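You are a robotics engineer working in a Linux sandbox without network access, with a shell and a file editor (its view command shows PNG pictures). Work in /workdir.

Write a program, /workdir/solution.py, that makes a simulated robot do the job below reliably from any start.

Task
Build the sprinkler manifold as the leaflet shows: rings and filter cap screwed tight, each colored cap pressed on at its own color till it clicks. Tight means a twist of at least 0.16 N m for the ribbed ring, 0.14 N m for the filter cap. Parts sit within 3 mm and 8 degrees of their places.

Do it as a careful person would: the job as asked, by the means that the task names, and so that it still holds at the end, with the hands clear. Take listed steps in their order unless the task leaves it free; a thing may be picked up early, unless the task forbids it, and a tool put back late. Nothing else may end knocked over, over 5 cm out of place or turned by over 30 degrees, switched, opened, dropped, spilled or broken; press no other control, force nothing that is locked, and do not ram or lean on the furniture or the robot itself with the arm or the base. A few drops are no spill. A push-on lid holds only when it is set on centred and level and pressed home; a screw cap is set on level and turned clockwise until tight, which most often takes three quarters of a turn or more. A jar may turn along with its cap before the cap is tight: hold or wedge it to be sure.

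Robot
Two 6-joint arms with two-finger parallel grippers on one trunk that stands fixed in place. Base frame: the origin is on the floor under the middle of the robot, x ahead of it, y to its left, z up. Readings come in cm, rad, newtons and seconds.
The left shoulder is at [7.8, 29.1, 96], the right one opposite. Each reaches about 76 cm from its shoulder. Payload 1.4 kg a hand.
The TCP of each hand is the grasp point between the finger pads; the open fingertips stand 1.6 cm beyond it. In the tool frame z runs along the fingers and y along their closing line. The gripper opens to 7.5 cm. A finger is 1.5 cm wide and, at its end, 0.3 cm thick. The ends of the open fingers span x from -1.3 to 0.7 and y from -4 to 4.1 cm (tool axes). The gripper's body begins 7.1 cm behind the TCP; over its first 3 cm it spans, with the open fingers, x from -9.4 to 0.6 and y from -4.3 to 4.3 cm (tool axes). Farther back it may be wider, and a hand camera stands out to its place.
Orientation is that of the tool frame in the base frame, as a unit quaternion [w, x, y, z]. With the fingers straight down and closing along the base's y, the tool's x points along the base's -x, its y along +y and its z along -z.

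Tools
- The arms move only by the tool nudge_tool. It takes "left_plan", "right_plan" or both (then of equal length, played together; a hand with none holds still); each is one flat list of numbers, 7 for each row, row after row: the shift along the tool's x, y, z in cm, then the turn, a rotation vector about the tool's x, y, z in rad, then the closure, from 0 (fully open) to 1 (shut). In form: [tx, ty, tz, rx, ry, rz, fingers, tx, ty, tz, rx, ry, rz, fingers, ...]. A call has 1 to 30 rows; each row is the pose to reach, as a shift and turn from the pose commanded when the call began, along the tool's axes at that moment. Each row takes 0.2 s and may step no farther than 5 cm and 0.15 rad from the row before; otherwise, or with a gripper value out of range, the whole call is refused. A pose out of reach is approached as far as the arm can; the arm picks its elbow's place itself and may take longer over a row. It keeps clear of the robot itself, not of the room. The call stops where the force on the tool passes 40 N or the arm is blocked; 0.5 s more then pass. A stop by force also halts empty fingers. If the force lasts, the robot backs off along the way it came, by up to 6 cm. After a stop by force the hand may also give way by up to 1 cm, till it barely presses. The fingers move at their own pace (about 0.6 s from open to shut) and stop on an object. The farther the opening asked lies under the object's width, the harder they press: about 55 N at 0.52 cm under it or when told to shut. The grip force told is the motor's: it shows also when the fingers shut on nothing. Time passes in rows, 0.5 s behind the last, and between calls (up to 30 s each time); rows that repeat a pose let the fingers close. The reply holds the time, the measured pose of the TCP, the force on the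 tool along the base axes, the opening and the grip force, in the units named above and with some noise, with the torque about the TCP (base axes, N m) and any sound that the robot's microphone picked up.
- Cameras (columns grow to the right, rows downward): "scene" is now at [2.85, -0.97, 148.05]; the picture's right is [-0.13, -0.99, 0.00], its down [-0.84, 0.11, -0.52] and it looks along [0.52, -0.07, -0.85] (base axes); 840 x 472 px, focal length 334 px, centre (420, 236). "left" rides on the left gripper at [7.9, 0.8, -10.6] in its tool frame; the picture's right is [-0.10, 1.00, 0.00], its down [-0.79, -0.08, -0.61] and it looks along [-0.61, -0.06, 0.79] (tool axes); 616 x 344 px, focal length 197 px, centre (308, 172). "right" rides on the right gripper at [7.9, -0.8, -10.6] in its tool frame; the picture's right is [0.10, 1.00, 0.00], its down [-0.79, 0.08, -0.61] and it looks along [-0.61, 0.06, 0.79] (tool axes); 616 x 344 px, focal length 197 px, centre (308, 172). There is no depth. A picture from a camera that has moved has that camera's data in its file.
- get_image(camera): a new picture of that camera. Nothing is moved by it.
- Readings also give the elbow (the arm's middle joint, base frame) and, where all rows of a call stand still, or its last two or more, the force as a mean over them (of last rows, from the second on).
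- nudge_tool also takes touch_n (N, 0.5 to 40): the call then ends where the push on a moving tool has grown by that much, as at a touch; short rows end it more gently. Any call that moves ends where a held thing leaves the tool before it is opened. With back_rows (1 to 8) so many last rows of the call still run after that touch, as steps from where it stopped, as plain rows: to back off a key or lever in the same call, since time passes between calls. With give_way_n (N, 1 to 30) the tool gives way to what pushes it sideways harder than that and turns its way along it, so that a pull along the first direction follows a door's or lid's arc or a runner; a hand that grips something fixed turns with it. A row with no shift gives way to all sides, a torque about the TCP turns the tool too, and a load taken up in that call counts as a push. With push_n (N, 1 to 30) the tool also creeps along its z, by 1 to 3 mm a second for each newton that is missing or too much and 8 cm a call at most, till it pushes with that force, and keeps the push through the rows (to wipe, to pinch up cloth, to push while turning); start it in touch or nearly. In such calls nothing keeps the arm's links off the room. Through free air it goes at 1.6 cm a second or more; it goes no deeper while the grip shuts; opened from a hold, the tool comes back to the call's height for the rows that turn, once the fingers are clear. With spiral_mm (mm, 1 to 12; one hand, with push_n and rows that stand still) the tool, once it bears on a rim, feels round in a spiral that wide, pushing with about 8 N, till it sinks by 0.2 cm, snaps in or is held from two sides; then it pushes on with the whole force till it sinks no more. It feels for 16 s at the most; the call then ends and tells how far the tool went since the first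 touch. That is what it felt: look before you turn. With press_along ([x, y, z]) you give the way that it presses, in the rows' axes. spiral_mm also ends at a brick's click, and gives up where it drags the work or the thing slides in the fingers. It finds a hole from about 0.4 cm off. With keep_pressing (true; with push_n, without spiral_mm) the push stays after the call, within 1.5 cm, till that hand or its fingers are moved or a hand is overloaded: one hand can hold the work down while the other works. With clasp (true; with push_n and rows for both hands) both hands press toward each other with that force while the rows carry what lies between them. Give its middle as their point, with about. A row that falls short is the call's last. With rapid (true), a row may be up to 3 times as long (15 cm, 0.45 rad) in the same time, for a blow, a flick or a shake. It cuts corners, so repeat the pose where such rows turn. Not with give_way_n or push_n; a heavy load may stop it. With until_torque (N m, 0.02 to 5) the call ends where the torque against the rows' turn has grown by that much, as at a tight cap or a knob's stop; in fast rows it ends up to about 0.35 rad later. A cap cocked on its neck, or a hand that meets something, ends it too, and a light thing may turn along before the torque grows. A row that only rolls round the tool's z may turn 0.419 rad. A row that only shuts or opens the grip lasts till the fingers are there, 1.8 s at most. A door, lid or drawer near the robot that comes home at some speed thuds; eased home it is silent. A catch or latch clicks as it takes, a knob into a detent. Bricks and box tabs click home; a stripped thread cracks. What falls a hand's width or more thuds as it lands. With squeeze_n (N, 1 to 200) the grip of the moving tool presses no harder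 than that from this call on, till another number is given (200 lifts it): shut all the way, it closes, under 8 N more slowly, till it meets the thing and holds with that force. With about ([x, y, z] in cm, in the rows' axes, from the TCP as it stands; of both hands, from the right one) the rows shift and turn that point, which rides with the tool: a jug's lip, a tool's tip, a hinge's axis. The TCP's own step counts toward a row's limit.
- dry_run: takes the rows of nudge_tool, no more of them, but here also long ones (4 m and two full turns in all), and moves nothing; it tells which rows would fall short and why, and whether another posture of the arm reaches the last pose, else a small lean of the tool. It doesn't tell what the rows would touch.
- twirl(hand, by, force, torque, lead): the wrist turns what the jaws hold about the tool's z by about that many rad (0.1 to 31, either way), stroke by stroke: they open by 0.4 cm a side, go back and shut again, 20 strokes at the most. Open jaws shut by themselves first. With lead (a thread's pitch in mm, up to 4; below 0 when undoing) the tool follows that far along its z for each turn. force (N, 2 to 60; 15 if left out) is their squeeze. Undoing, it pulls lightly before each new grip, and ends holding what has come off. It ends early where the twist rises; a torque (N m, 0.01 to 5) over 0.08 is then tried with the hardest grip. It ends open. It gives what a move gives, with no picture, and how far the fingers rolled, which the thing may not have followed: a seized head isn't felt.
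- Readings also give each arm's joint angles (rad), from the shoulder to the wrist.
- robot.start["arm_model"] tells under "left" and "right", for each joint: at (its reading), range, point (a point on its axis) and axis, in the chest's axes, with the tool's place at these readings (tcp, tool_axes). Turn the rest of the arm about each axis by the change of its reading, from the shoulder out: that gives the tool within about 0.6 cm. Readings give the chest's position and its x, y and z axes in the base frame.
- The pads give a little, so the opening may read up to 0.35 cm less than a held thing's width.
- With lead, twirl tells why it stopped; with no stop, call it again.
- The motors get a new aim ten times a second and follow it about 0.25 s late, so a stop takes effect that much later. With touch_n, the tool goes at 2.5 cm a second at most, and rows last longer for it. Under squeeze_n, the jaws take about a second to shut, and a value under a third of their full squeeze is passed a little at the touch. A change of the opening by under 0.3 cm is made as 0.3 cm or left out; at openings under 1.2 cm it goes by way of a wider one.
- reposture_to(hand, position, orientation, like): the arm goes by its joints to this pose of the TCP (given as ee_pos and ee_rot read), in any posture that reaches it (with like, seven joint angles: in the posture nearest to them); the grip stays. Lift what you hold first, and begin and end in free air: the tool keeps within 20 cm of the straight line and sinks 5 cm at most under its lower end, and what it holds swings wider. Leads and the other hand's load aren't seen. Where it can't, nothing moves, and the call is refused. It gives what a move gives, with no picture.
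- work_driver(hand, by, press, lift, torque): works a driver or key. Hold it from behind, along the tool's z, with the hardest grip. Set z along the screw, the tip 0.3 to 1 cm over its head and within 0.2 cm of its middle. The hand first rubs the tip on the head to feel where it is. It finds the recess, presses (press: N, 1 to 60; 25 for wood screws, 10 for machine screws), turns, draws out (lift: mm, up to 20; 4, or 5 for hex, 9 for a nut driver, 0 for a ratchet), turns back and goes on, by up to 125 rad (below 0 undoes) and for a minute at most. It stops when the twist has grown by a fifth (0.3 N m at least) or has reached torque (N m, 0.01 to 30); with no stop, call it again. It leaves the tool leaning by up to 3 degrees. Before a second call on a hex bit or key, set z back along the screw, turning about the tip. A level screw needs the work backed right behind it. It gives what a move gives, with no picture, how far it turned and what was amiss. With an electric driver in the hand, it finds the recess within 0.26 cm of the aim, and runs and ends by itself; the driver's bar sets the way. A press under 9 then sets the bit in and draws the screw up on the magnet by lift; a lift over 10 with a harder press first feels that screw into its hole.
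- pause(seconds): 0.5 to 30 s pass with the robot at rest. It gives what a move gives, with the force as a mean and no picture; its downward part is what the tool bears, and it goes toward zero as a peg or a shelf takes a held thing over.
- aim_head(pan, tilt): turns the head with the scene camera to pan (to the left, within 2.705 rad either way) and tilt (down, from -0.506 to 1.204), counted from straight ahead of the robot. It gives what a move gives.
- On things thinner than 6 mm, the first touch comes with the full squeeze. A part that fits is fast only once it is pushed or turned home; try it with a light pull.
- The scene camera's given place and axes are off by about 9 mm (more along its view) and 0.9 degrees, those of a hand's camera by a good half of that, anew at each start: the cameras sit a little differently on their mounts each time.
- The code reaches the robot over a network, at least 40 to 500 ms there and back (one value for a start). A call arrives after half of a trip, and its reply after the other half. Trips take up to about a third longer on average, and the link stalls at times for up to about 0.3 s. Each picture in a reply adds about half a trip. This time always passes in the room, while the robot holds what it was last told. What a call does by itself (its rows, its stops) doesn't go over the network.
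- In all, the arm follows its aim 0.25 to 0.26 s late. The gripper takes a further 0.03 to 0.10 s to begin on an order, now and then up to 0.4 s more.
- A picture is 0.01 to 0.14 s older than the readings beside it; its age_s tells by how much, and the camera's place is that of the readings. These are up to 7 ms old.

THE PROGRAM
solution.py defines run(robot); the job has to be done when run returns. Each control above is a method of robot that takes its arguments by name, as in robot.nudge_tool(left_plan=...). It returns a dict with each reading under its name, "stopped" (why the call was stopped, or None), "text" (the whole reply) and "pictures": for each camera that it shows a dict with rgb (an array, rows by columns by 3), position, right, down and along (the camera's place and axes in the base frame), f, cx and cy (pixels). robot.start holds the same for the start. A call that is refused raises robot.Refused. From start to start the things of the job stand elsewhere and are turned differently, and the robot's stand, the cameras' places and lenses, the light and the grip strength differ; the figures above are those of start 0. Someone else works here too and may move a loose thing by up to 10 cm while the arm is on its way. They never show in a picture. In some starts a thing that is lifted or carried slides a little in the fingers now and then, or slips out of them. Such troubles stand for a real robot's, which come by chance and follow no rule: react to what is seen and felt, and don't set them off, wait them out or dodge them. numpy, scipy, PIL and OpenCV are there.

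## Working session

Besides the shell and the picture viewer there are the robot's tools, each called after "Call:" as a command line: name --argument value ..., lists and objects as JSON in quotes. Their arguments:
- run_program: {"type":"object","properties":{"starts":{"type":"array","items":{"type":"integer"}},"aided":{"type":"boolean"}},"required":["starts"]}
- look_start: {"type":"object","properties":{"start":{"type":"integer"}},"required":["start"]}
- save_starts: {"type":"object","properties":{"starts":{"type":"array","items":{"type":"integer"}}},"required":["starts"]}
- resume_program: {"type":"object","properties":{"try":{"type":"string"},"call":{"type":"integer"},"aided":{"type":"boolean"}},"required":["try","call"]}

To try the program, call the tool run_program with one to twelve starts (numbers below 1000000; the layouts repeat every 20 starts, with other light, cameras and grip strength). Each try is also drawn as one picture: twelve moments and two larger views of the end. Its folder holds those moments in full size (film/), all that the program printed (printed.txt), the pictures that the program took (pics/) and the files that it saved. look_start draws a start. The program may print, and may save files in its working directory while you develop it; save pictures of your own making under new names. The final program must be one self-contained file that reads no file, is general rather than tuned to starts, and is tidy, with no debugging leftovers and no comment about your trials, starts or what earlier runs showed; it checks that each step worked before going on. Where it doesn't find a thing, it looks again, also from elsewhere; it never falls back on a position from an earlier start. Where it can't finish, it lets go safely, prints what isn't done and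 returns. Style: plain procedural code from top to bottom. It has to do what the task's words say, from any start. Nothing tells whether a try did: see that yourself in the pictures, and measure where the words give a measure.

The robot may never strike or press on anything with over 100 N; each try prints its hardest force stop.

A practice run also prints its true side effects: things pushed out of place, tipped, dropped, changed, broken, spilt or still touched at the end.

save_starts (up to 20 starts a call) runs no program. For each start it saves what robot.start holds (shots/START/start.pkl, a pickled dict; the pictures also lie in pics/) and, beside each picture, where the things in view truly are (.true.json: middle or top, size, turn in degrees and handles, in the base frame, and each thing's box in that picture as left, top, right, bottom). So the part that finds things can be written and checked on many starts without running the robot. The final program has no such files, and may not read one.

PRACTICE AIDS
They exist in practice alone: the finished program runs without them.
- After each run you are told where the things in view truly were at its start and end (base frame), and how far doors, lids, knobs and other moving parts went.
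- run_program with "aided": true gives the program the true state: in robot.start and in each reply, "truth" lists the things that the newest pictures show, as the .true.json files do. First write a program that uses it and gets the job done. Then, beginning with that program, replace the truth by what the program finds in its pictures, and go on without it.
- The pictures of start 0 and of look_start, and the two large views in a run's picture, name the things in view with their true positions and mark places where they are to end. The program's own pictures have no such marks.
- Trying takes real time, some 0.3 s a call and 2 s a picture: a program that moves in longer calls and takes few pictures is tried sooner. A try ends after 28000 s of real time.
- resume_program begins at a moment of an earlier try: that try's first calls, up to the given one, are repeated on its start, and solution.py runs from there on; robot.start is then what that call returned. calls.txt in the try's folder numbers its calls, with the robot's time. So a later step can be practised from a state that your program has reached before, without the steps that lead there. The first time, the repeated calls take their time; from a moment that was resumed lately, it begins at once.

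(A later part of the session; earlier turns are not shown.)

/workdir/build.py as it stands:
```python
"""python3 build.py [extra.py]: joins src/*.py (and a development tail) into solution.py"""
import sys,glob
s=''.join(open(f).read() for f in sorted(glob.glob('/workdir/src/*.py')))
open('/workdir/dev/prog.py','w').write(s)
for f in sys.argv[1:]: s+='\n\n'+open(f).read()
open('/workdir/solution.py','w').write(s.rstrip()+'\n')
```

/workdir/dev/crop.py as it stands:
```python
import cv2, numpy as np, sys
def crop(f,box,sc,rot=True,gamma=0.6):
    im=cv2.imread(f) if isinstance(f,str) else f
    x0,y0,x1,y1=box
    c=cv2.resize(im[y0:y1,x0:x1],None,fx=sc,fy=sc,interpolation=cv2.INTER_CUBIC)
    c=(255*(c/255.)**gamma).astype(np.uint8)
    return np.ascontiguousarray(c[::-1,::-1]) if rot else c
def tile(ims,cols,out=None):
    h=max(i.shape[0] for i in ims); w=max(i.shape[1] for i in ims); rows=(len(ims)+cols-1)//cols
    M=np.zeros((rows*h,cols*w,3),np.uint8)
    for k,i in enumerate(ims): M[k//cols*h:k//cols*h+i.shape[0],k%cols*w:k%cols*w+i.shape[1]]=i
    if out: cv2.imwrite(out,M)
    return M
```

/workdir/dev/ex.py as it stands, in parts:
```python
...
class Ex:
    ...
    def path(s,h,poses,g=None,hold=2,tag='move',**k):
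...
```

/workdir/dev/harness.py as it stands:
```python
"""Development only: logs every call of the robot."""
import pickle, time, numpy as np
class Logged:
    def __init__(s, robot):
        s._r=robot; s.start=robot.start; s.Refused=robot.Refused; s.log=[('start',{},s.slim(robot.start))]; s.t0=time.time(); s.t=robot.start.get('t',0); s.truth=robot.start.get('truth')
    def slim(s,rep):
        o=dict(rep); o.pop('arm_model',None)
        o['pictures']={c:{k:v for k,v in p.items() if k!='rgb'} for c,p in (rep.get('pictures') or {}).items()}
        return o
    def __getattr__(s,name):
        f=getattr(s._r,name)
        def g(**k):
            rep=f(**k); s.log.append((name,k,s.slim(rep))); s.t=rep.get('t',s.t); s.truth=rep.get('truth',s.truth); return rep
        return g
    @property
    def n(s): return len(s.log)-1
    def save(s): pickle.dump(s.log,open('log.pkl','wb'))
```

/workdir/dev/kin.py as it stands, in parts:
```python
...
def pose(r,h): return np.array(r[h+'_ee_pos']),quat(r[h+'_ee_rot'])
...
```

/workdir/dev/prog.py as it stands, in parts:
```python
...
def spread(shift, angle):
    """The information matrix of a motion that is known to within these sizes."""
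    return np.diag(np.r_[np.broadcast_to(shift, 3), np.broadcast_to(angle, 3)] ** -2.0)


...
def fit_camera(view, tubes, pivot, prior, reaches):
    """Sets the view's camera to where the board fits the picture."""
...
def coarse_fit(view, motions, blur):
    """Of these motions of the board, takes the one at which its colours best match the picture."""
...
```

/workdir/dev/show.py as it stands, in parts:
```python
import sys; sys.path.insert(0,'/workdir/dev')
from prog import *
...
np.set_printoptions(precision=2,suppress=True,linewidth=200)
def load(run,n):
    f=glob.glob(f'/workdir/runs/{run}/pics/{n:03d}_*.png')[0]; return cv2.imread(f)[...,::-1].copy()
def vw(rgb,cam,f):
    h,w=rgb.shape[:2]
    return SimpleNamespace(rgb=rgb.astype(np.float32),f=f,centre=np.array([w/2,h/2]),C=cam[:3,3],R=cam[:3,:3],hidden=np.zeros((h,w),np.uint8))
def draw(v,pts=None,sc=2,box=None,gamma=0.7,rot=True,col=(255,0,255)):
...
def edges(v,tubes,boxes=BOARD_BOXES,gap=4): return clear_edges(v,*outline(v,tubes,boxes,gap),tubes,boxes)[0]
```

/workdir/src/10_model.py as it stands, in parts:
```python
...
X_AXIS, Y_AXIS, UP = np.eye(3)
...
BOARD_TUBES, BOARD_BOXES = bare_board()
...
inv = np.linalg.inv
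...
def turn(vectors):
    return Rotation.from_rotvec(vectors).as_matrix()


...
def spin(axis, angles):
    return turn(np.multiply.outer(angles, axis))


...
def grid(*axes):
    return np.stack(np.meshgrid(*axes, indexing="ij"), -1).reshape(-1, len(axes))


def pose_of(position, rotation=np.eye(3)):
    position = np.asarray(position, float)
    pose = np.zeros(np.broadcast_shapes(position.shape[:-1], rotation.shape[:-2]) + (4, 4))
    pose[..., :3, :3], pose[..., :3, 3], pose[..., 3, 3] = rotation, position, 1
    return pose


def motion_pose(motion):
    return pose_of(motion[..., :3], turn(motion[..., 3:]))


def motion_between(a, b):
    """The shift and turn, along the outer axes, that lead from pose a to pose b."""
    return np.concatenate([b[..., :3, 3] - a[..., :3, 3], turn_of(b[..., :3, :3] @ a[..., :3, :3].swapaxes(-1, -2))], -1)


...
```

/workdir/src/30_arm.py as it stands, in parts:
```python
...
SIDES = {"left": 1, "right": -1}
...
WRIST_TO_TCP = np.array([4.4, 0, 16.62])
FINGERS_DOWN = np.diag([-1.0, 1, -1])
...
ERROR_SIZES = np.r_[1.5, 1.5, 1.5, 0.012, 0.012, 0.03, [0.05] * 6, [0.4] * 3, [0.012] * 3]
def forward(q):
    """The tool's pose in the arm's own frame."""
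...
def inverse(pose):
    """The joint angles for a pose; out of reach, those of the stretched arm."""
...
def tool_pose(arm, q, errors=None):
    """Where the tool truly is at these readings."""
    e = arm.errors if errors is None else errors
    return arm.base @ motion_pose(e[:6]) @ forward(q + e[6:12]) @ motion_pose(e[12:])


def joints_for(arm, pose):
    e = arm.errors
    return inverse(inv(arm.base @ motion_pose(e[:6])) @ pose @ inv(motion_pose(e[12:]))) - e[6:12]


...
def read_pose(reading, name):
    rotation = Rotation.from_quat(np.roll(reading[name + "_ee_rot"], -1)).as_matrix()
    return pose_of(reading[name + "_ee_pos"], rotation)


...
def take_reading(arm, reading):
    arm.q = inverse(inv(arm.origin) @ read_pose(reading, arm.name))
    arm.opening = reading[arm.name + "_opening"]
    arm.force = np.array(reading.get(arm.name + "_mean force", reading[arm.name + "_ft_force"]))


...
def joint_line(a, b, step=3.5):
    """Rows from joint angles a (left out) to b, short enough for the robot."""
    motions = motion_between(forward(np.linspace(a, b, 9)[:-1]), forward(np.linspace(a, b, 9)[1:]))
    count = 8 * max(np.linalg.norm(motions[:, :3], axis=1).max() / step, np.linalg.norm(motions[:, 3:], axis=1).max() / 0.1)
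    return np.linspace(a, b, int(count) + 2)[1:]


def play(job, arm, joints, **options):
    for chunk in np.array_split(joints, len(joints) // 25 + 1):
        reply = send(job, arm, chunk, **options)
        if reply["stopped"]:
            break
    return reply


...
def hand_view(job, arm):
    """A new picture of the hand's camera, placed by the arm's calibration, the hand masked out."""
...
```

```bash
cd /workdir; python3 - <<'E'
s=open('dev/show.py').read()
s=s.replace("""    f=glob.glob(f'/workdir/runs/{run}/pics/{n:03d}_*.png')[0]; return cv2.imread(f)[...,::-1].copy()""","""    if run not in _idx:
        log=pickle.load(open(f'/workdir/runs/{run}/log.pkl','rb'))
        fs=sorted([f for f in glob.glob(f'/workdir/runs/{run}/pics/*.png') if '/000_' not in f],key=lambda f:int(f.split('/')[-1].split('_')[0]))
        ns=[i for i,l in enumerate(log) if l[0]=='get_image']; assert len(fs)==len(ns),(len(fs),len(ns))
        _idx[run]=dict(zip(ns,fs))
    return cv2.imread(_idx[run][n])[...,::-1].copy()""").replace("def load(","_idx={}\ndef load(")
open('dev/show.py','w').write(s)
E
python3 - <<'E'
import sys; sys.path.insert(0,'/workdir/dev')
from show import *
job,out=pickle.load(open(f'/workdir/runs/007_start2/survey.pkl','rb')); a=job.arms['left']; ims=[]
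for o in out:
    if o['n'] in(66,68,70,72):
        v=vw(load('007_start2',o['n']),tool_pose(a,o['q'])@a.mount,o['f']); ims.append(draw(v,edges(v,BOARD_TUBES),1.25)); print(o['q'],o['qcmd'],o['stopped'])
tile(ims,2,'pics/m1.png')
E
```

```text
[-0.51  0.59  1.11  0.96  0.14  0.3 ] [-0.5   0.6   1.1   0.97  0.14  0.31] None
[-0.56  1.12  0.45  0.83  0.06  0.02] [-0.56  1.1   0.47  0.83  0.05  0.01] stopped in row 8 (left hand): the arm was blocked; the commanded pose is now the measured one
[-0.5   0.36  1.53  0.69  0.12  0.21] [-0.5   0.37  1.53  0.7   0.12  0.21] None
[-0.52  0.39  1.69  0.47 -0.06 -0.14] [-0.52  0.39  1.69  0.47 -0.07 -0.14] None
```

View /workdir/pics/m1.png

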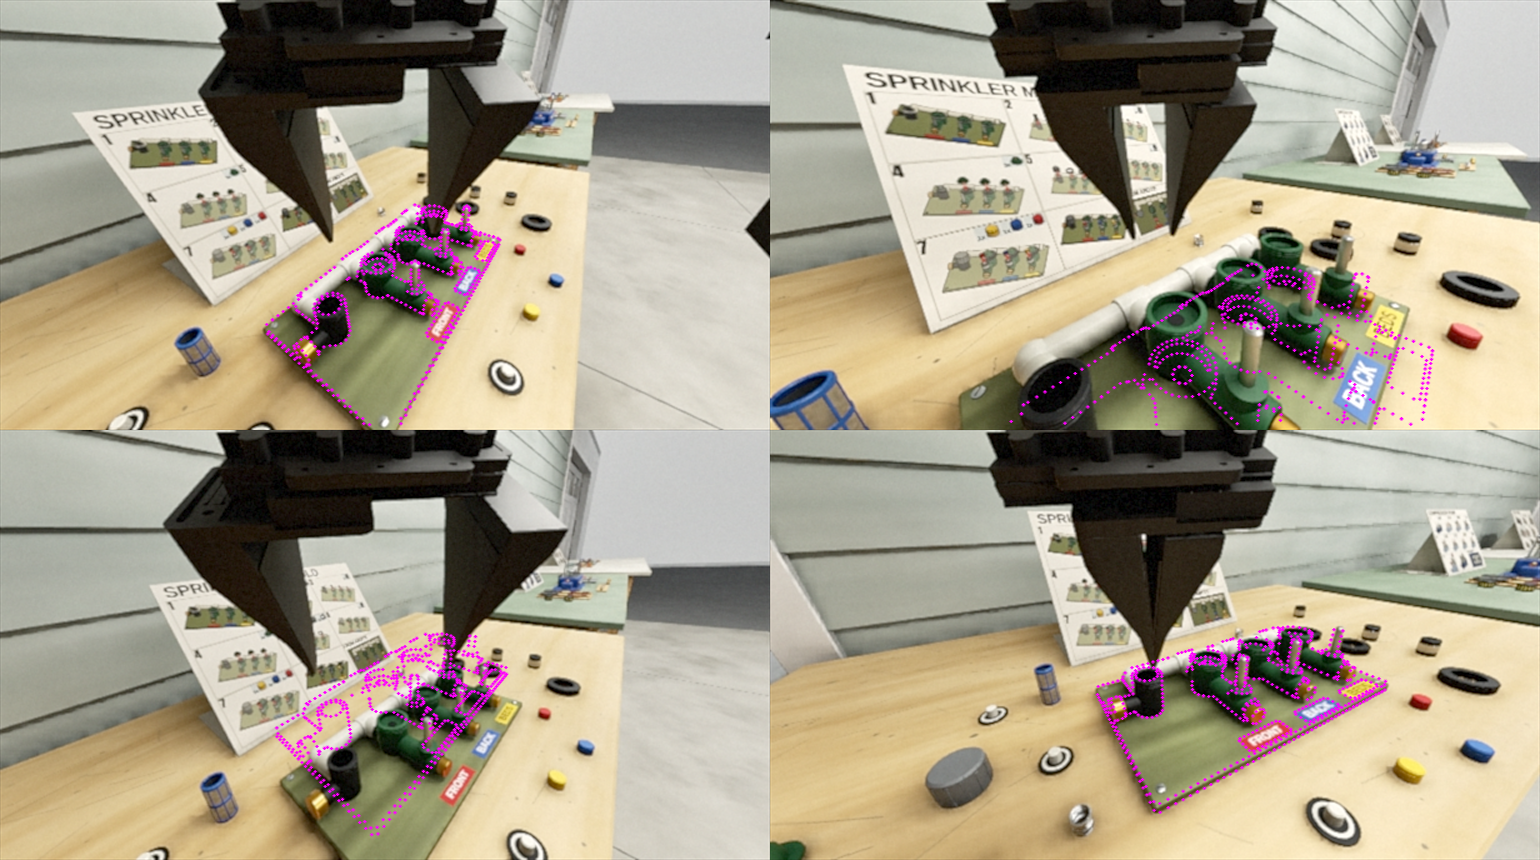

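```bash
cd /workdir; python3 - <<'E'
import sys; sys.path.insert(0,'/workdir/dev')
from show import *
log=pickle.load(open('runs/007_start2/log.pkl','rb'))
for i in range(65,74):
    k,a,r=log[i]
    if k=='nudge_tool':
        print(i,len(a['left_plan'])//7,r['t'],r['stopped'],r['left_ee_pos'],r['left_joint angles'],r['left_ft_force'],r.get('left_mean force'),r['left_moment'],r['left_opening'])
        print([l for l in r['text'].split('\n') if not l.startswith(('left_','right_','chest','head','t:'))])
    else: print(i,r['pictures']['left']['position'],r['pictures']['left']['along'],r['pictures']['left']['age_s'])
for s in (1,2,3,4):
    log=pickle.load(open(f'runs/007_start{s}/log.pkl','rb')); print(s,[(i,l[2]['stopped']) for i,l in enumerate(log) if l[2].get('stopped')])
    job,out=pickle.load(open(f'/workdir/runs/007_start{s}/survey.pkl','rb')); print(sorted(round(o['q'][2],2) for o in out)[:4])
E
```

```text
65 9 111.9 None [48.56, 5.35, 97.56] [0.506, 0.586, 0.0, 1.112, 0.958, 1.435, -0.302] [-2.4, 1.3, -1.4] [-3.31, 1.59, -1.38] [0.0, -0.03, 0.03] 5.6
["left joints allow a turn about the tool's z of: [1.745, -2.443]"]
66 [ 40.94  14.71 103.17] [ 0.58 -0.71 -0.4 ] 0.054
67 8 115.2 stopped in row 8 (left hand): the arm was blocked; the commanded pose is now the measured one [59.0, -4.26, 93.12] [0.559, 1.096, 0.0, 0.489, 0.812, 1.511, -0.016] [-1.6, -0.1, -1.8] [-4.57, 3.0, -0.7] [0.02, 0.0, 0.01] 1.9
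["left joints allow a turn about the tool's z of: [2.094, -2.094]", 'stops so far: 1', 'stopped in row 8 (left hand): the arm was blocked; the commanded pose is now the measured one']
68 [48.83  3.89 95.61] [ 0.77 -0.62 -0.16] 0.033
69 10 118.5 None [45.32, 7.24, 95.92] [0.503, 0.358, 0.0, 1.536, 0.691, 1.454, -0.206] [1.8, -1.0, 0.6] [2.98, -1.84, 1.26] [0.0, 0.11, -0.01] 7.5
["left joints allow a turn about the tool's z of: [1.92, -2.269]", 'stops so far: 1']
70 [ 36.69  16.18 100.74] [ 0.66 -0.67 -0.34] 0.025
71 7 121.1 None [46.31, 7.63, 91.37] [0.515, 0.387, 0.0, 1.695, 0.466, 1.63, 0.138] [0.4, -0.5, 0.6] [0.13, 0.2, 1.45] [-0.02, -0.02, -0.02] 0.0
["left joints allow a turn about the tool's z of: [2.269, -1.92]", 'stops so far: 1']
72 [34.93 12.92 95.75] [ 0.86 -0.4  -0.31] 0.029
73 24 127.2 None [15.77, 47.95, 99.88] [-1.056, -0.089, 0.0, 1.836, 1.395, 1.574, -0.056] [-0.9, -2.2, -0.9] [0.95, 1.72, 1.18] [0.05, -0.01, -0.01] 7.48
["left joints allow a turn about the tool's z of: [2.094, -2.269]", 'stops so far: 1']
1 []
[np.float64(0.64), np.float64(0.65), np.float64(0.78), np.float64(0.92)]
2 [(67, 'stopped in row 8 (left hand): the arm was blocked; the commanded pose is now the measured one')]
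[np.float64(0.45), np.float64(0.63), np.float64(0.64), np.float64(0.72)]
3 []
[np.float64(0.61), np.float64(0.81), np.float64(0.82), np.float64(0.84)]
4 []
[np.float64(0.43), np.float64(0.53), np.float64(0.62), np.float64(0.75)]
```

```bash
cd /workdir; python3 - <<'E'
import sys; sys.path.insert(0,'/workdir/dev')
from show import *
job,out=pickle.load(open(f'/workdir/runs/007_start2/survey.pkl','rb')); a=job.arms['left']; ims=[]
for o in out:
    if o['n'] in(64,66,68,70,72):
        v=vw(load('007_start2',o['n']),tool_pose(a,o['q'])@a.mount,o['f'])
        pivot=tool_pose(a,o['q'])[:3,3]
        for size,count,blur in ((0.04,8,4.0),(0.015,3,2.0)):
            st=np.arange(-count,count+1)*size; turns=grid(st,st,st); coarse_fit(v,np.c_[v.C-turn(turns)@v.C,turns],blur)
        for k in range(3): fit=fit_camera(v,BOARD_TUBES,pivot,spread(3,.1),(12,8,6,4,3,2))
        seen=pose_of(v.C,v.R)@inv(a.mount)
        print(o['n'],fit.count,fit.share,np.degrees(joints_for(a,seen)-o['q']),motion_between(tool_pose(a,o['q']),seen)[:3])
E
```

```text
64 426 0.6563944530046225 [-0.06  0.28 -0.64  0.67  0.04 -0.08] [-0.03 -0.07  0.03]
66 421 0.7398945518453427 [-0.06 -0.22  0.52 -0.49  0.03 -0.04] [-0.02 -0.06 -0.05]
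68 481 0.7254901960784313 [ 0.04 -4.63 13.28 -4.98 -0.07 -0.12] [-1.46  1.01 -2.53]
70 411 0.7569060773480663 [ 0.06 -0.02 -5.03 -0.58  0.11  0.2 ] [ 2.06 -1.13  3.02]
72 401 0.6683333333333333 [-0.03 -0.11  0.16 -0.11 -0.13 -0.23] [-0.02  0.01  0.01]
```

View /workdir/runs/007_start2/film.png

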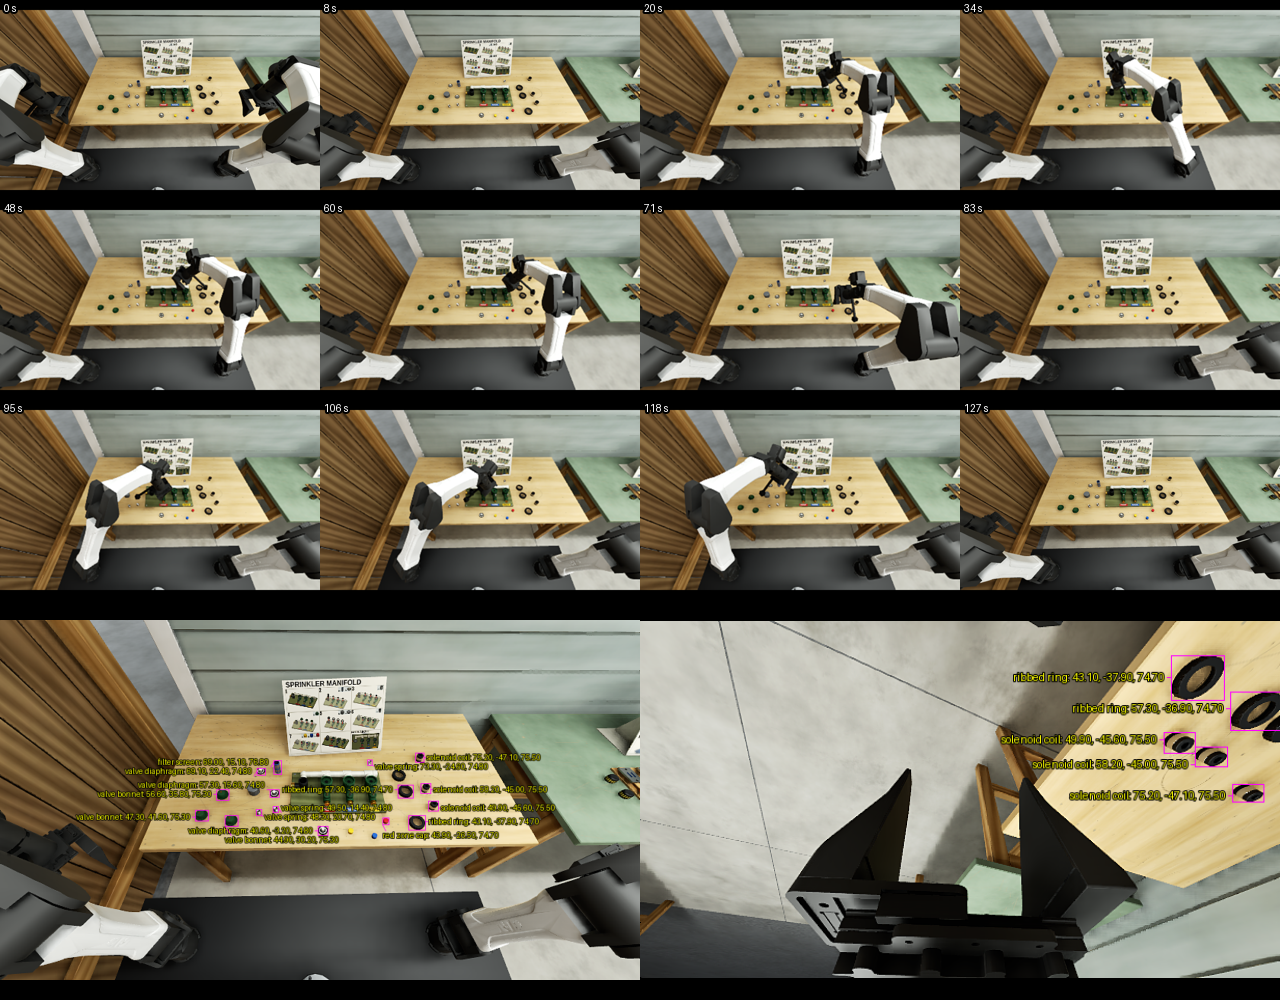

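```bash
cd /workdir; cat > exp/osc.py <<'E'
import sys,pickle,time; sys.path.insert(0,'/workdir/dev')
from harness import Logged
np.set_printoptions(precision=2,suppress=True,linewidth=200)
def run(robot):
    robot=Logged(robot); job,out=pickle.load(open('/workdir/runs/007_start2/survey.pkl','rb')); job.robot=robot
    a=job.arms['left']; take_reading(a,robot.start); print(robot.start['stopped'],a.q)
    V=[]
    for k in range(14):
        if k>=10: robot.pause(seconds=1.0)
        v=hand_view(job,a); V.append((v,a.q))
    for v,q in V:
        pivot=tool_pose(a,q)[:3,3]
        for size,count,blur in ((0.04,7,4.0),(0.015,3,2.0)):
            st=np.arange(-count,count+1)*size; turns=grid(st,st,st); coarse_fit(v,np.c_[v.C-turn(turns)@v.C,turns],blur)
        for k in range(3): fit=fit_camera(v,BOARD_TUBES,pivot,spread(3,.1),(12,8,6,4,3,2))
        print(q[1:4],round(fit.share,2),motion_between(tool_pose(a,q),pose_of(v.C,v.R)@inv(a.mount))[:3])
    robot.save()
E
python3 build.py exp/osc.py
```

```text
(no output)
```

Call:
resume_program --try "007_start2" --call 67

```text
start 2: the program ran to its end; ended at 128 s after 18 calls; force stops 0; side effects: none; picture: runs/008_start2/film.png
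truly, at the start (base frame, cm): valve diaphragm middle [40.6, -3.2, 74.8], turned -132.0 degrees; valve spring middle [49.5, 14.4, 74.8], turned 177.0 degrees; valve bonnet middle [47.3, 41.6, 75.3], turned -176.0 degrees; solenoid coil middle [49.9, -45.6, 75.5], turned 178.0 degrees; valve diaphragm middle [69.1, 22.4, 74.8], turned -139.0 degrees; valve spring middle [48.3, 20.7, 74.8], turned -114.0 degrees; valve bonnet middle [56.6, 35.8, 75.3], turned -112.0 degrees; solenoid coil middle [58.2, -45.0, 75.5], turned -78.0 degrees; valve diaphragm middle [57.3, 15.6, 74.8], turned -119.0 degrees; valve spring middle [73.3, -24.6, 74.8], turned 145.0 degrees; valve bonnet middle [44.9, 30.2, 75.3], turned 15.0 degrees; solenoid coil middle [75.2, -47.1, 75.5], turned -22.0 degrees; filter screen middle [69.0, 15.1, 76.8], turned 3.0 degrees; ribbed ring middle [43.1, -37.9, 74.7], turned -109.0 degrees; red zone cap middle [43.9, -26.5, 74.7], turned -12.0 degrees; ribbed ring middle [57.3, -36.9, 74.7], turned -91.0 degrees
truly, at the end (base frame, cm): valve diaphragm middle [40.6, -3.2, 74.8], turned -132.0 degrees; valve spring middle [49.5, 14.4, 74.8], turned 177.0 degrees; valve bonnet middle [47.3, 41.6, 75.3], turned -176.0 degrees; solenoid coil middle [49.9, -45.6, 75.5], turned 178.0 degrees; solenoid coil middle [58.2, -45.0, 75.5], turned -78.0 degrees; valve diaphragm middle [57.3, 15.6, 74.8], turned -119.0 degrees; valve spring middle [73.3, -24.6, 74.8], turned 145.0 degrees; solenoid coil middle [75.2, -47.1, 75.5], turned -22.0 degrees; filter screen middle [69.0, 15.1, 76.8], turned 3.0 degrees; ribbed ring middle [43.1, -37.9, 74.7], turned -109.0 degrees; red zone cap middle [43.9, -26.5, 74.7], turned -12.0 degrees; ribbed ring middle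 [57.3, -36.9, 74.7], turned -91.0 degrees; blue zone cap middle [37.9, -21.4, 74.7], turned -3.0 degrees; ribbed ring middle [65.6, -36.0, 74.7], turned 3.0 degrees; yellow zone cap middle [39.9, -13.2, 74.7], turned -77.0 degrees; manifold leaflet middle [88.8, -9.4, 87.3], turned -86.0 degrees
stopped in row 8 (left hand): the arm was blocked; the commanded pose is now the measured one [-0.56  1.1   0.48  0.81  0.06  0.02]
[1.11 0.46 0.83] 0.73 [-1.44  0.99 -2.5 ]
[1.11 0.46 0.83] 0.73 [-0.99  0.75 -1.15]
[1.11 0.45 0.83] 0.74 [-0.78  0.65 -0.51]
[1.11 0.45 0.83] 0.74 [-0.79  0.63 -0.51]
[1.11 0.45 0.83] 0.74 [-0.79  0.64 -0.51]
[1.11 0.45 0.82] 0.74 [-0.79  0.64 -0.51]
[1.11 0.45 0.83] 0.74 [-0.79  0.65 -0.51]
[1.11 0.45 0.83] 0.75 [-0.78  0.64 -0.51]
[1.11 0.45 0.82] 0.76 [-0.79  0.64 -0.5 ]
[1.11 0.45 0.83] 0.76 [-0.79  0.64 -0.51]
[1.11 0.44 0.83] 0.75 [-0.81  0.66 -0.52]
[1.11 0.44 0.83] 0.73 [-0.82  0.65 -0.52]
[1.11 0.44 0.83] 0.74 [-0.82  0.65 -0.5 ]
[1.11 0.44 0.83] 0.75 [-0.82  0.64 -0.5 ]
```

```bash
cd /workdir; python3 - <<'E'
import sys; sys.path.insert(0,'/workdir/dev')
from show import *
R=[]
for s in (1,2,3,4):
    log=pickle.load(open(f'runs/007_start{s}/log.pkl','rb'))
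    job,out=pickle.load(open(f'/workdir/runs/007_start{s}/survey.pkl','rb'))
    for p,o in zip(out,out[1:]):
        if p['name']!=o['name']: continue
        a=job.arms[o['name']]; n=o['n']; rows=len(log[n-1][1][o['name']+'_plan'])//7-3
        tprev=[l[2]['t'] for l in log[:n-1] if 't' in l[2]][-1]
        R.append((abs(o['q'][2]-p['q'][2])/rows/0.2,s,o['name'],n,rows,round(log[n-1][2]['t']-tprev-0.2*rows,1),p['q'][2].round(2),o['q'][2].round(2),(o['q']-p['q'])/rows/0.2,motion_between(tool_pose(a,o['q']),o['seen'])[:3]*10,round(o['fit'].share,2)))
for r in sorted(R,key=lambda r:-r[0])[:14]: print(*r[1:])
E
cat runs/007_start2/pics/086_left.json
```

```text
2 left 56 2 1.8 1.18 0.63 [-0.03  0.65 -1.38  0.82 -0.29  0.05] [-0.17  2.53 -0.24] 0.74
1 right 19 5 2.1 0.78 2.01 [-0.04 -0.78  1.23 -0.84 -0.15 -0.11] [-0.05  0.65 -0.31] 0.79
3 left 69 3 1.4 1.89 1.19 [-0.12  0.65 -1.18  0.86 -0.13  0.05] [-0.35  0.06  0.39] 0.73
1 left 65 2 2.1 1.11 0.65 [-0.04  0.33 -1.15  1.06 -0.1   0.01] [1.21 1.05 0.21] 0.78
2 left 58 3 2.0 0.63 1.31 [ 0.06 -0.6   1.13 -0.59  0.22  0.  ] [-0.17 -0.09  0.07] 0.73
3 left 57 5 1.5 1.72 0.61 [-0.15  0.47 -1.11  0.72 -0.35 -0.41] [0.33 0.09 0.2 ] 0.79
2 right 41 7 1.9 0.72 2.15 [-0.07 -0.66  1.02 -0.55 -0.1   0.14] [ 0.5   0.53 -0.67] 0.84
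4 right 19 8 1.4 0.97 2.29 [ 0.15 -0.49  0.83 -0.5  -0.07  0.04] [ 0.04 -0.05  0.03] 0.67
2 right 23 6 1.9 0.64 1.58 [-0.2  -0.39  0.78 -0.67 -0.06 -0.56] [-0.08 -0.45 -0.15] 0.85
2 left 70 7 1.9 0.45 1.53 [ 0.04 -0.54  0.78 -0.1   0.04  0.14] [ 2.78  0.39 -2.22] 0.14
3 left 67 7 1.4 0.82 1.89 [-0.27 -0.45  0.77 -0.39 -0.08 -0.14] [-1.5  -0.47 -0.01] 0.7
4 right 7 4 1.6 1.54 2.15 [-0.01 -0.17  0.76 -0.84 -0.14 -0.25] [ 0.22 -0.23  0.18] 0.68
4 right 27 6 1.5 1.24 2.14 [ 0.21 -0.59  0.75 -0.3   0.1   0.21] [ 0.49 -0.29 -0.14] 0.71
3 right 37 5 1.4 1.57 2.31 [-0.23 -0.51  0.73 -0.39  0.02  0.07] [ 0.16  0.   -0.32] 0.75
{"position": [48.83, 3.89, 95.61], "right": [0.6297, 0.776, 0.0339], "down": [0.1058, -0.129, 0.986], "along": [0.7696, -0.6173, -0.1633], "f": 197.3, "cx": 308.0, "cy": 172.0, "age_s": 0.033}
```

```bash
cd /workdir; cat > exp/osc.py <<'E'
import sys,pickle,time; sys.path.insert(0,'/workdir/dev')
from harness import Logged
np.set_printoptions(precision=2,suppress=True,linewidth=200)
def run(robot):
    robot=Logged(robot); job,out=pickle.load(open('/workdir/runs/007_start2/survey.pkl','rb')); job.robot=robot
    a=job.arms['left']; take_reading(a,robot.start); a.closure=0.75
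    V=[]; q0=a.q.copy(); q1=[o for o in out if o['n']==68][0]['qcmd']
    def mv(q,slow=1,n=1):
        t=robot.t; rep=play(job,a,np.linspace(a.q,q,int(len(joint_line(a.q,q))*slow)+1)[1:],hold=3)
        for k in range(n): v=hand_view(job,a); V.append((v,a.q,q,rep['stopped'] and 'blocked',round(robot.t-t,1),a.force))
    for e in (0.9,0.7,0.6,0.5,0.42,0.35,0.28,0.5,0.7):
        mv(q1+(e-q1[2])*np.array([0,-.5,1,-.5,0,0]),2)
    mv(q0,3); mv(q1,3,3); mv(q0,1,3); mv(q1,1,3)
    for v,q,qc,st,t,F in V:
        P=tool_pose(a,q); pivot=P[:3,3]
        for size,count,blur in ((0.04,5,4.0),(0.015,3,2.0)):
            s=np.arange(-count,count+1)*size; turns=grid(s,s,s); coarse_fit(v,np.c_[v.C-turn(turns)@v.C,turns],blur)
        for k in range(3): fit=fit_camera(v,BOARD_TUBES,pivot,spread(3,.1),(12,8,6,4,3,2))
        m=motion_between(P,pose_of(v.C,v.R)@inv(a.mount)); Z=spin(UP,-q[0])
        print(qc[2].round(2),q[1:4],round(fit.share,2),Z@m[:3],np.degrees(Z@m[3:]),st,t,F)
    robot.save()
E
python3 build.py exp/osc.py
```

```text
(no output)
```

Call:
resume_program --try "007_start2" --call 65

```text
start 2: the program ran to its end; ended at 151 s after 32 calls; force stops 3, the hardest at 40 N; side effects: none; picture: runs/009_start2/film.png
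truly, at the start (base frame, cm): valve diaphragm middle [40.6, -3.2, 74.8], turned -132.0 degrees; valve spring middle [49.5, 14.4, 74.8], turned 177.0 degrees; valve bonnet middle [47.3, 41.6, 75.3], turned -176.0 degrees; solenoid coil middle [49.9, -45.6, 75.5], turned 178.0 degrees; valve diaphragm middle [69.1, 22.4, 74.8], turned -139.0 degrees; valve spring middle [48.3, 20.7, 74.8], turned -114.0 degrees; valve bonnet middle [56.6, 35.8, 75.3], turned -112.0 degrees; solenoid coil middle [58.2, -45.0, 75.5], turned -78.0 degrees; valve diaphragm middle [57.3, 15.6, 74.8], turned -119.0 degrees; valve spring middle [73.3, -24.6, 74.8], turned 145.0 degrees; valve bonnet middle [44.9, 30.2, 75.3], turned 15.0 degrees; solenoid coil middle [75.2, -47.1, 75.5], turned -22.0 degrees; filter screen middle [69.0, 15.1, 76.8], turned 3.0 degrees; ribbed ring middle [43.1, -37.9, 74.7], turned -109.0 degrees; red zone cap middle [43.9, -26.5, 74.7], turned -12.0 degrees; ribbed ring middle [57.3, -36.9, 74.7], turned -91.0 degrees
truly, at the end (base frame, cm): valve diaphragm middle [40.6, -3.2, 74.8], turned -132.0 degrees; valve spring middle [49.5, 14.4, 74.8], turned 177.0 degrees; valve bonnet middle [47.3, 41.6, 75.3], turned -176.0 degrees; solenoid coil middle [49.9, -45.6, 75.5], turned 178.0 degrees; solenoid coil middle [58.2, -45.0, 75.5], turned -78.0 degrees; valve diaphragm middle [57.3, 15.6, 74.8], turned -119.0 degrees; valve spring middle [73.3, -24.6, 74.8], turned 145.0 degrees; solenoid coil middle [75.2, -47.1, 75.5], turned -22.0 degrees; ribbed ring middle [43.1, -37.9, 74.7], turned -109.0 degrees; red zone cap middle [43.9, -26.5, 74.7], turned -12.0 degrees; ribbed ring middle [57.3, -36.9, 74.7], turned -91.0 degrees; blue zone cap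 middle [37.9, -21.4, 74.7], turned -3.0 degrees; ribbed ring middle [65.6, -36.0, 74.7], turned 3.0 degrees; yellow zone cap middle [39.9, -13.2, 74.7], turned -77.0 degrees; manifold leaflet middle [88.8, -9.4, 87.3], turned -86.0 degrees
0.9 [0.89 0.88 0.63] 0.73 [ 0.02  0.14 -0.03] [0.   0.26 0.24] None 2.9 [-5.27  3.55 -0.94]
0.7 [0.98 0.7  0.71] 0.75 [-0.14  0.16 -0.08] [-0.03  0.21  0.18] None 2.2 [-6.25  4.13 -1.41]
0.6 [1.01 0.64 0.74] 0.73 [-0.22  0.01 -0.13] [-0.06  0.19  0.07] None 2.2 [-5.83  3.5  -1.35]
0.5 [1.1  0.46 0.84] 0.74 [-1.11  0.01 -0.77] [-0.05  0.88  0.1 ] None 2.2 [-6.26  3.95 -1.03]
0.42 [1.13 0.43 0.86] 0.75 [-1.13 -0.06 -0.51] [0.01 0.32 0.06] blocked 2.0 [-23.77  13.99  -8.68]
0.35 [1.11 0.49 0.84] 0.74 [-0.64 -0.01  0.23] [ 0.09 -0.74  0.14] blocked 1.9 [-6.8  4.2 -5.9]
0.28 [1.14 0.53 0.86] 0.72 [-0.33 -0.04  0.72] [ 0.11 -1.57  0.07] blocked 2.9 [-21.72  13.18  -8.73]
0.5 [1.06 0.54 0.78] 0.74 [-0.49 -0.01 -0.29] [-0.11  0.17 -0.03] None 2.5 [-3.54  2.26 -0.72]
0.7 [0.98 0.7  0.72] 0.71 [-0.15  0.01 -0.18] [-0.07  0.33  0.08] None 2.2 [ 6.64 -4.05  1.12]
1.11 [0.58 1.12 0.94] 0.73 [-0.03 -0.08 -0.11] [-0.08 -0.28 -0.14] None 4.8 [ 4.15 -2.44  1.31]
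0.47 [1.1  0.47 0.83] 0.74 [-0.84  0.15 -0.45] [-0.06  0.31  0.17] None 4.8 [ 0.32  0.1  -1.42]
0.47 [1.1  0.47 0.83] 0.76 [-0.85  0.14 -0.45] [-0.03  0.3   0.16] None 4.8 [ 0.32  0.1  -1.42]
0.47 [1.1  0.47 0.83] 0.74 [-0.85  0.13 -0.44] [-0.01  0.31  0.18] None 4.8 [ 0.32  0.1  -1.42]
1.11 [0.59 1.1  0.97] 0.75 [ 1.28 -0.06  1.93] [-0.01 -3.99 -0.08] None 3.5 [ 4.77 -2.93  1.77]
1.11 [0.59 1.1  0.97] 0.73 [ 0.56 -0.06  0.69] [-0.12 -1.64 -0.1 ] None 3.5 [ 4.77 -2.93  1.77]
1.11 [0.59 1.11 0.97] 0.74 [-0.02 -0.07 -0.15] [-0.14 -0.14 -0.17] None 3.5 [ 4.77 -2.93  1.77]
0.47 [1.11 0.42 0.83] 0.73 [-2.35  0.06 -3.91] [0.04 5.88 0.21] blocked 4.1 [-5.39  3.64 -1.11]
0.47 [1.11 0.43 0.83] 0.74 [-1.78  0.07 -2.39] [-0.04  3.4   0.21] blocked 4.1 [-5.39  3.64 -1.11]
0.47 [1.11 0.42 0.83] 0.75 [-1.31  0.09 -1.03] [-0.08  0.94  0.14] blocked 4.1 [-5.39  3.64 -1.11]
```

```bash
cd /workdir; cat > dev/an3.py <<'E'
import sys; sys.path.insert(0,'/workdir/dev')
from show import *
np.set_printoptions(precision=1,suppress=True,linewidth=200)
for s,name in ((2,'left'),(4,'right')):
    job,out=pickle.load(open(f'/workdir/runs/007_start{s}/survey.pkl','rb')); a=job.arms[name]
    O=[o for o in out if o['name']==name and o['fit'].share>.45 and not o['small']]
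    for o in sorted(O,key=lambda o:o['q'][2]):
        P=a.base@forward(o['q']); m=motion_between(P,o['seen']); Z=spin(UP,-o['q'][0])
        print(np.round(o['q'],2).tolist(),'dp',m[:3]*10,'dp(arm)',Z@m[:3]*10,'rot(arm)',np.degrees(Z@m[3:]),'dq',np.degrees(inverse(inv(a.base)@o['seen'])-o['q']))
E
python3 dev/an3.py
```

```text
[-0.7, 0.93, 0.63, 1.17, 0.03, 0.36] dp [  4.1  32.5 -32.2] dp(arm) [-17.7  27.6 -32.2] rot(arm) [1.  6.  0.1] dq [ 2.8  1.   4.4  0.6 -0.1  2.9]
[-0.79, 0.71, 1.0, 0.93, -0.16, -0.4] dp [  8.3  32.1 -33.7] dp(arm) [-16.8  28.6 -33.7] rot(arm) [ 0.4  6.  -0.2] dq [3.3 1.8 3.1 0.5 1.1 3.4]
[-0.51, 0.59, 1.11, 0.96, 0.14, 0.3] dp [  1.7  25.7 -32.2] dp(arm) [-10.9  23.3 -32.2] rot(arm) [ 0.8  5.6 -0.2] dq [2.6 3.1 0.9 2.  0.4 3. ]
[-0.76, 0.69, 1.15, 0.7, -0.01, 0.15] dp [  6.2  30.  -35.7] dp(arm) [-16.1  26.1 -35.7] rot(arm) [ 0.9  6.2 -0.2] dq [2.8 2.8 1.2 2.2 0.8 3.1]
[-0.73, 0.6, 1.16, 1.08, 0.0, -0.01] dp [  4.8  29.5 -30.9] dp(arm) [-16.2  25.1 -30.9] rot(arm) [ 0.7  5.5 -0.2] dq [3.  2.  3.4 0.1 0.1 3.2]
[-0.69, 0.66, 1.18, 0.84, 0.15, 0.33] dp [  4.2  29.7 -30.8] dp(arm) [-15.5  25.7 -30.8] rot(arm) [ 1.   6.  -0.2] dq [2.8 3.2 0.2 3.1 0.2 3.2]
[-0.66, 0.56, 1.31, 0.81, 0.16, 0.36] dp [  3.7  29.1 -31.8] dp(arm) [-15.   25.2 -31.8] rot(arm) [ 1.   5.9 -0.1] dq [2.8 3.1 0.9 2.4 0.1 3.2]
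[-0.58, 0.54, 1.43, 0.44, -0.13, -0.2] dp [  5.5  26.3 -36.3] dp(arm) [ -9.6  25.1 -36.3] rot(arm) [ 0.6  6.3 -0.2] dq [ 2.9  4.2 -1.2  2.9  1.4  2.8]
[-0.69, 0.42, 1.6, 0.46, 0.25, 0.33] dp [  5.   28.2 -35.7] dp(arm) [-14.1  24.9 -35.7] rot(arm) [ 1.2  6.1 -0.1] dq [2.9 3.6 0.3 3.1 0.6 3.3]
[-0.52, 0.39, 1.69, 0.47, -0.06, -0.14] dp [  3.9  26.8 -33.3] dp(arm) [ -9.8  25.2 -33.3] rot(arm) [0.4 5.9 0. ] dq [ 3.3  4.5 -0.8  2.   1.2  3.1]
[-0.14, 0.83, 0.84, 1.16, -0.06, -0.15] dp [-2.9  7.5 14.6] dp(arm) [-3.9  7.  14.6] rot(arm) [-0.2  0.  -1.4] dq [ 0.9 -0.7 -2.1  2.7  0.9  2.1]
[-0.34, 0.69, 0.97, 1.24, -0.2, -0.58] dp [-2.   5.5 13.2] dp(arm) [-3.7  4.5 13.2] rot(arm) [-0.1  0.  -1.3] dq [ 0.6 -0.7 -1.9  2.2  0.5  1.9]
[0.31, 0.67, 1.04, 1.31, 0.05, 0.59] dp [-5.7  8.7 13.6] dp(arm) [-2.8 10.  13.6] rot(arm) [-1.2 -0.1 -1.4] dq [ 1.7 -0.5 -2.3  2.9  1.6  3. ]
[0.01, 0.69, 1.12, 1.19, -0.07, -0.38] dp [-4.5  5.3 15.6] dp(arm) [-4.4  5.3 15.6] rot(arm) [-0.9 -0.3 -1.4] dq [ 1.  -1.6 -0.9  2.   1.2  2.2]
[0.18, 0.62, 1.2, 1.13, -0.1, -0.62] dp [-4.2  2.9 14.5] dp(arm) [-3.6  3.7 14.5] rot(arm) [-1.1 -0.2 -1.4] dq [ 0.9 -1.1 -1.4  2.2  1.5  2. ]
[0.15, 0.69, 1.22, 1.08, -0.03, -0.1] dp [-5.7  5.5 14.1] dp(arm) [-4.9  6.3 14.1] rot(arm) [-1.  -0.3 -1.4] dq [ 1.1 -1.9 -0.1  1.7  1.4  2.3]
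[-0.2, 0.66, 1.24, 0.81, -0.11, -0.24] dp [-2.4  6.3 14.1] dp(arm) [-3.6  5.7 14.1] rot(arm) [ 0.1  0.3 -1.5] dq [ 0.7 -1.  -1.7  2.8  0.8  2.1]
[0.03, 0.25, 1.54, 1.05, -0.01, -0.0] dp [-5.3  6.2 14.9] dp(arm) [-5.1  6.3 14.9] rot(arm) [-0.6 -0.4 -1.5] dq [ 1.3 -1.4 -1.6  2.6  1.4  2.5]
[-0.3, 0.17, 1.73, 1.06, -0.09, -0.13] dp [-4.3  4.1 15.3] dp(arm) [-5.4  2.7 15.3] rot(arm) [-0.2 -0.4 -1.4] dq [ 0.5 -1.8 -1.4  2.7  0.6  1.9]
[-0.34, 0.23, 1.73, 0.83, -0.05, -0.11] dp [-3.1  6.1 15.3] dp(arm) [-5.   4.7 15.3] rot(arm) [ 0.2 -0.2 -1.5] dq [ 0.7 -1.7 -1.3  2.8  0.6  2.2]
[-0.27, 0.17, 1.82, 0.71, 0.06, 0.1] dp [-2.6  6.5 15.1] dp(arm) [-4.2  5.5 15.1] rot(arm) [ 0.4 -0.3 -1.6] dq [ 0.9 -1.6 -1.6  3.   0.7  2.4]
[-0.12, 0.11, 1.91, 0.92, 0.07, 0.83] dp [-1.2  8.4 16.6] dp(arm) [-2.2  8.2 16.6] rot(arm) [-0.2 -0.3 -1.7] dq [ 1.7 -1.5 -2.2  3.7  0.9  3.3]
[0.25, -0.01, 1.98, 0.9, -0.17, -0.68] dp [-4.4 -1.1 15.9] dp(arm) [-4.5  0.1 15.9] rot(arm) [-0.9  0.  -1.4] dq [ 0.6 -1.5 -2.2  3.4  1.4  1.6]
[0.06, -0.04, 2.14, 0.45, 0.01, 0.01] dp [-4.8  4.7 14.7] dp(arm) [-4.5  4.9 14.7] rot(arm) [ 0.4 -0.1 -1.3] dq [ 1.  -1.9 -1.7  3.5  1.   2.1]
[0.03, 0.11, 2.15, 0.38, -0.12, -0.2] dp [-5.4  3.4 15.1] dp(arm) [-5.4  3.5 15.1] rot(arm) [-0.   0.3 -1.5] dq [ 0.9 -2.4 -1.1  3.6  1.2  2. ]
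[0.01, -0.09, 2.2, 0.52, 0.06, 0.09] dp [-4.8  4.3 15.4] dp(arm) [-4.8  4.4 15.4] rot(arm) [ 0.1 -0.3 -1.7] dq [ 1.1 -2.1 -1.7  3.7  1.3  2.5]
[-0.1, -0.1, 2.29, 0.44, -0.31, -0.51] dp [-5.   1.3 14.8] dp(arm) [-5.1  0.8 14.8] rot(arm) [-0.1  0.3 -1.6] dq [ 0.5 -2.4 -1.5  3.7  1.2  1.9]
```

```bash
cd /workdir; cat > dev/an4.py <<'E'
import sys; sys.path.insert(0,'/workdir/dev')
from show import *
np.set_printoptions(precision=1,suppress=True,linewidth=220)
def model(a,q,x):
    B=a.base@motion_pose(x[:6]); P=B@forward(q+x[6:12]); Q=B@forward(q+x[18:24])
    return pose_of(Q[...,:3,3],P[...,:3,:3])@motion_pose(x[12:18])
for s in (1,2,3,4):
    job,out=pickle.load(open(f'/workdir/runs/007_start{s}/survey.pkl','rb'))
    for name in('right','left'):
        a=job.arms[name]; O=[o for o in out if o['name']==name and o['fit'].share>.45]
        q=np.array([o['q'] for o in O]); seen=np.array([o['seen'] for o in O])
        W=np.array([np.linalg.cholesky(inv(inv(o['fit'].information+spread(5,.2))+inv(spread(0.02,0.0007)))).T for o in O])
        for mode in (0,1,2):
            S=np.r_[2,2,2,0.003,0.003,0.03,0.05,1e-4,1e-4,0.05,0.05,0.05,[0.4]*3,[0.012]*3,[[0,1e-5,0.01][mode]]*6] if mode else np.r_[ERROR_SIZES,[1]*6]
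            def f(x,raw=False):
                e=motion_between(seen,model(a,q,x) if mode else tool_pose(a,q,x[:18]))
                if raw: return e
                return np.r_[(W@e[...,None]).ravel(),x/S]
            r=least_squares(f,np.zeros(24),loss='soft_l1',x_scale=S); x=r.x
            print(s,name,mode,'cost %.0f'%r.cost,np.round((f(x,True)*np.r_[[10]*3,[57.3]*3]).std(0),2).tolist(),*(('base',x[:3]*10,np.degrees(x[3:6]),'dq',np.degrees(x[[6,9,10,11]]),'tool',x[12:15]*10,"dq'",np.degrees(x[18:])) if mode==2 else ()))
E
python3 dev/an4.py
```

```text
1 right 0 cost 106 [0.59, 0.75, 0.45, 0.07, 0.11, 0.13]
1 right 1 cost 144 [0.69, 0.92, 1.01, 0.13, 0.13, 0.13]
1 right 2 cost 106 [0.6, 0.72, 0.53, 0.06, 0.12, 0.13] base [-17.1  -7.2   1.3] [-0.1 -0.6 -0. ] dq [ 0.5 -0.4  1.1 -1.3] tool [ 1.6 -1.1 -1.7] dq' [-0.   0.7  0.3 -1.2  0.7 -0. ]
1 left 0 cost 62 [0.88, 0.81, 0.37, 0.09, 0.11, 0.14]
1 left 1 cost 93 [0.97, 0.89, 1.12, 0.09, 0.12, 0.14]
1 left 2 cost 71 [0.96, 0.71, 0.41, 0.09, 0.1, 0.14] base [-25.6 -14.9   8.3] [ 0.5 -0.4 -0.1] dq [-0.4 -1.7 -2.8 -2.2] tool [ 4.9 -4.4 -3.8] dq' [ 0.   0.8 -0.2 -2.  -2.3 -0. ]
2 right 0 cost 144 [0.61, 0.92, 0.35, 0.09, 0.13, 0.12]
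2 right 1 cost 171 [0.51, 1.06, 0.66, 0.2, 0.15, 0.13]
2 right 2 cost 144 [0.61, 0.91, 0.38, 0.11, 0.14, 0.12] base [  2.2  12.8 -14.2] [ 0.2 -1.   0.8] dq [-0.5 -0.1  0.2 -2.3] tool [-5.2 -7.   1.8] dq' [ 0.1  1.3 -0.  -0.9  0.2 -0.1]
2 left 0 cost 53 [0.36, 1.19, 0.81, 0.18, 0.19, 0.11]
2 left 1 cost 135 [0.77, 2.63, 1.63, 0.31, 0.14, 0.12]
2 left 2 cost 62 [0.33, 1.14, 0.96, 0.16, 0.2, 0.11] base [ 21.6  15.8 -24.3] [ 0.4 -0.6  0.2] dq [0.2 5.5 0.2 0.5] tool [-3.7 -2.1 -1.9] dq' [ 0.   0.8  0.1  5.6  0.1 -0. ]
3 right 0 cost 73 [0.29, 0.55, 0.26, 0.04, 0.07, 0.12]
3 right 1 cost 137 [0.33, 0.7, 0.65, 0.17, 0.09, 0.12]
3 right 2 cost 79 [0.31, 0.54, 0.26, 0.04, 0.07, 0.12] base [-9.2 -4.1 -2.4] [-0.1 -0.9  0.4] dq [-0.   0.4 -0.2  2.3] tool [-2.1  4.6 -2.4] dq' [ 0.1  1.2 -0.5 -0.2  0.1  0. ]
3 left 0 cost 66 [0.97, 0.72, 0.98, 0.15, 0.11, 0.18]
3 left 1 cost 124 [1.96, 0.97, 1.96, 0.14, 0.12, 0.18]
3 left 2 cost 71 [0.98, 0.72, 1.04, 0.14, 0.1, 0.17] base [-22.5  -2.4   0.9] [ 0.  -0.1  0.3] dq [ 0.2 -2.8 -1.2 -1.3] tool [ 4.2  2.6 -1.9] dq' [ 0.   0.7 -0.2 -3.1 -0.2  0. ]
4 right 0 cost 80 [0.7, 0.61, 0.43, 0.09, 0.18, 0.12]
4 right 1 cost 145 [0.72, 0.69, 1.07, 0.31, 0.2, 0.12]
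4 right 2 cost 87 [0.7, 0.62, 0.47, 0.1, 0.18, 0.12] base [-1.8 -1.1 14.8] [-0.1 -1.4  1.1] dq [-0.1  0.8  0.7  2.1] tool [ 4.5  0.9 -3.9] dq' [ 0.1  1.8  0.  -0.7  0.8  0. ]
4 left 0 cost 61 [0.84, 0.75, 0.47, 0.07, 0.1, 0.11]
4 left 1 cost 77 [0.92, 0.83, 0.94, 0.11, 0.17, 0.12]
4 left 2 cost 69 [0.94, 0.81, 0.76, 0.08, 0.13, 0.12] base [-14.   -1.8  14. ] [ 0.1 -1.4  1.1] dq [ 1.2 -0.1  1.9 -0.5] tool [-1.7  2.5  0.4] dq' [ 0.1  1.7 -0.3 -0.5  0.6  0. ]
```

```bash
cd /workdir; cat > dev/an5.py <<'E'
import sys; sys.path.insert(0,'/workdir/dev')
from show import *
np.set_printoptions(precision=2,suppress=True,linewidth=220)
def stretch(pose):
    w=pose[:3,3]-pose[:3,:3]@WRIST_TO_TCP; m=spin(UP,-np.arctan2(w[1],w[0]))@pose[:3,:3]; p=np.arctan2(m[0,2],m[2,2])
    return np.hypot(np.hypot(*w[:2])-2-7.4*np.sin(p),w[2]-7.4*np.cos(p))
for s in (1,2,3,4):
    job,out=pickle.load(open(f'/workdir/runs/007_start{s}/survey.pkl','rb'))
    log=pickle.load(open(f'runs/007_start{s}/log.pkl','rb'))
    for name in('right','left'):
        a=job.arms[name]; q0=inverse(inv(a.origin)@read_pose(log[0][2],name))
        d=lambda q: (tool_pose(a,q)-a.base@forward(q))[:3,3]
        qm=inverse(pose_of([40,-10*SIDES[name],-15],FINGERS_DOWN))
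        print(s,name,'start',d(q0),'mid',d(qm),'yaw',np.degrees(a.errors[5]))
        if (s,name)==(2,'left'):
            for q in ([-.56,.89,.88,.63,.06,0],[-.56,.98,.7,.71,.06,0],[-.56,1.01,.64,.74,.06,0],[-.56,1.06,.54,.78,.06,0]):
                q=np.array(q); print('   ',stretch(forward(q)).round(2),[stretch(inv(pose_of(d(x))@a.base)@tool_pose(a,q)).round(2) for x in (q0,qm)])
E
python3 dev/an5.py
```

```text
1 right start [-1.47 -0.84 -0.04] mid [-1.6  -1.04  0.03] yaw 0.04686783895642372
1 left start [-2.35 -0.78  1.02] mid [-1.97 -1.31  0.62] yaw -0.08454111687714093
2 right start [ 1.28  0.53 -1.89] mid [ 0.98  1.18 -1.86] yaw 0.1984446577825611
2 left start [ 0.26  0.34 -1.99] mid [ 0.05  2.2  -2.07] yaw 0.13010161941405468
    49.01 [np.float64(49.96), np.float64(51.06)]
    50.27 [np.float64(51.22), np.float64(52.31)]
    50.6 [np.float64(51.55), np.float64(52.64)]
    51.05 [np.float64(51.99), np.float64(53.09)]
3 right start [-0.47  0.35  0.05] mid [-0.51  0.33 -0.04] yaw 0.10781667811543702
3 left start [-1.37 -0.68 -0.28] mid [-1.23  0.22 -0.36] yaw 0.0181758938737163
4 right start [-0.36  0.4   1.64] mid [-0.63  0.55  1.48] yaw 0.28852387300724025
4 left start [-0.84  0.77  1.06] mid [-0.52  0.92  1.1 ] yaw 0.4184510562463965
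```

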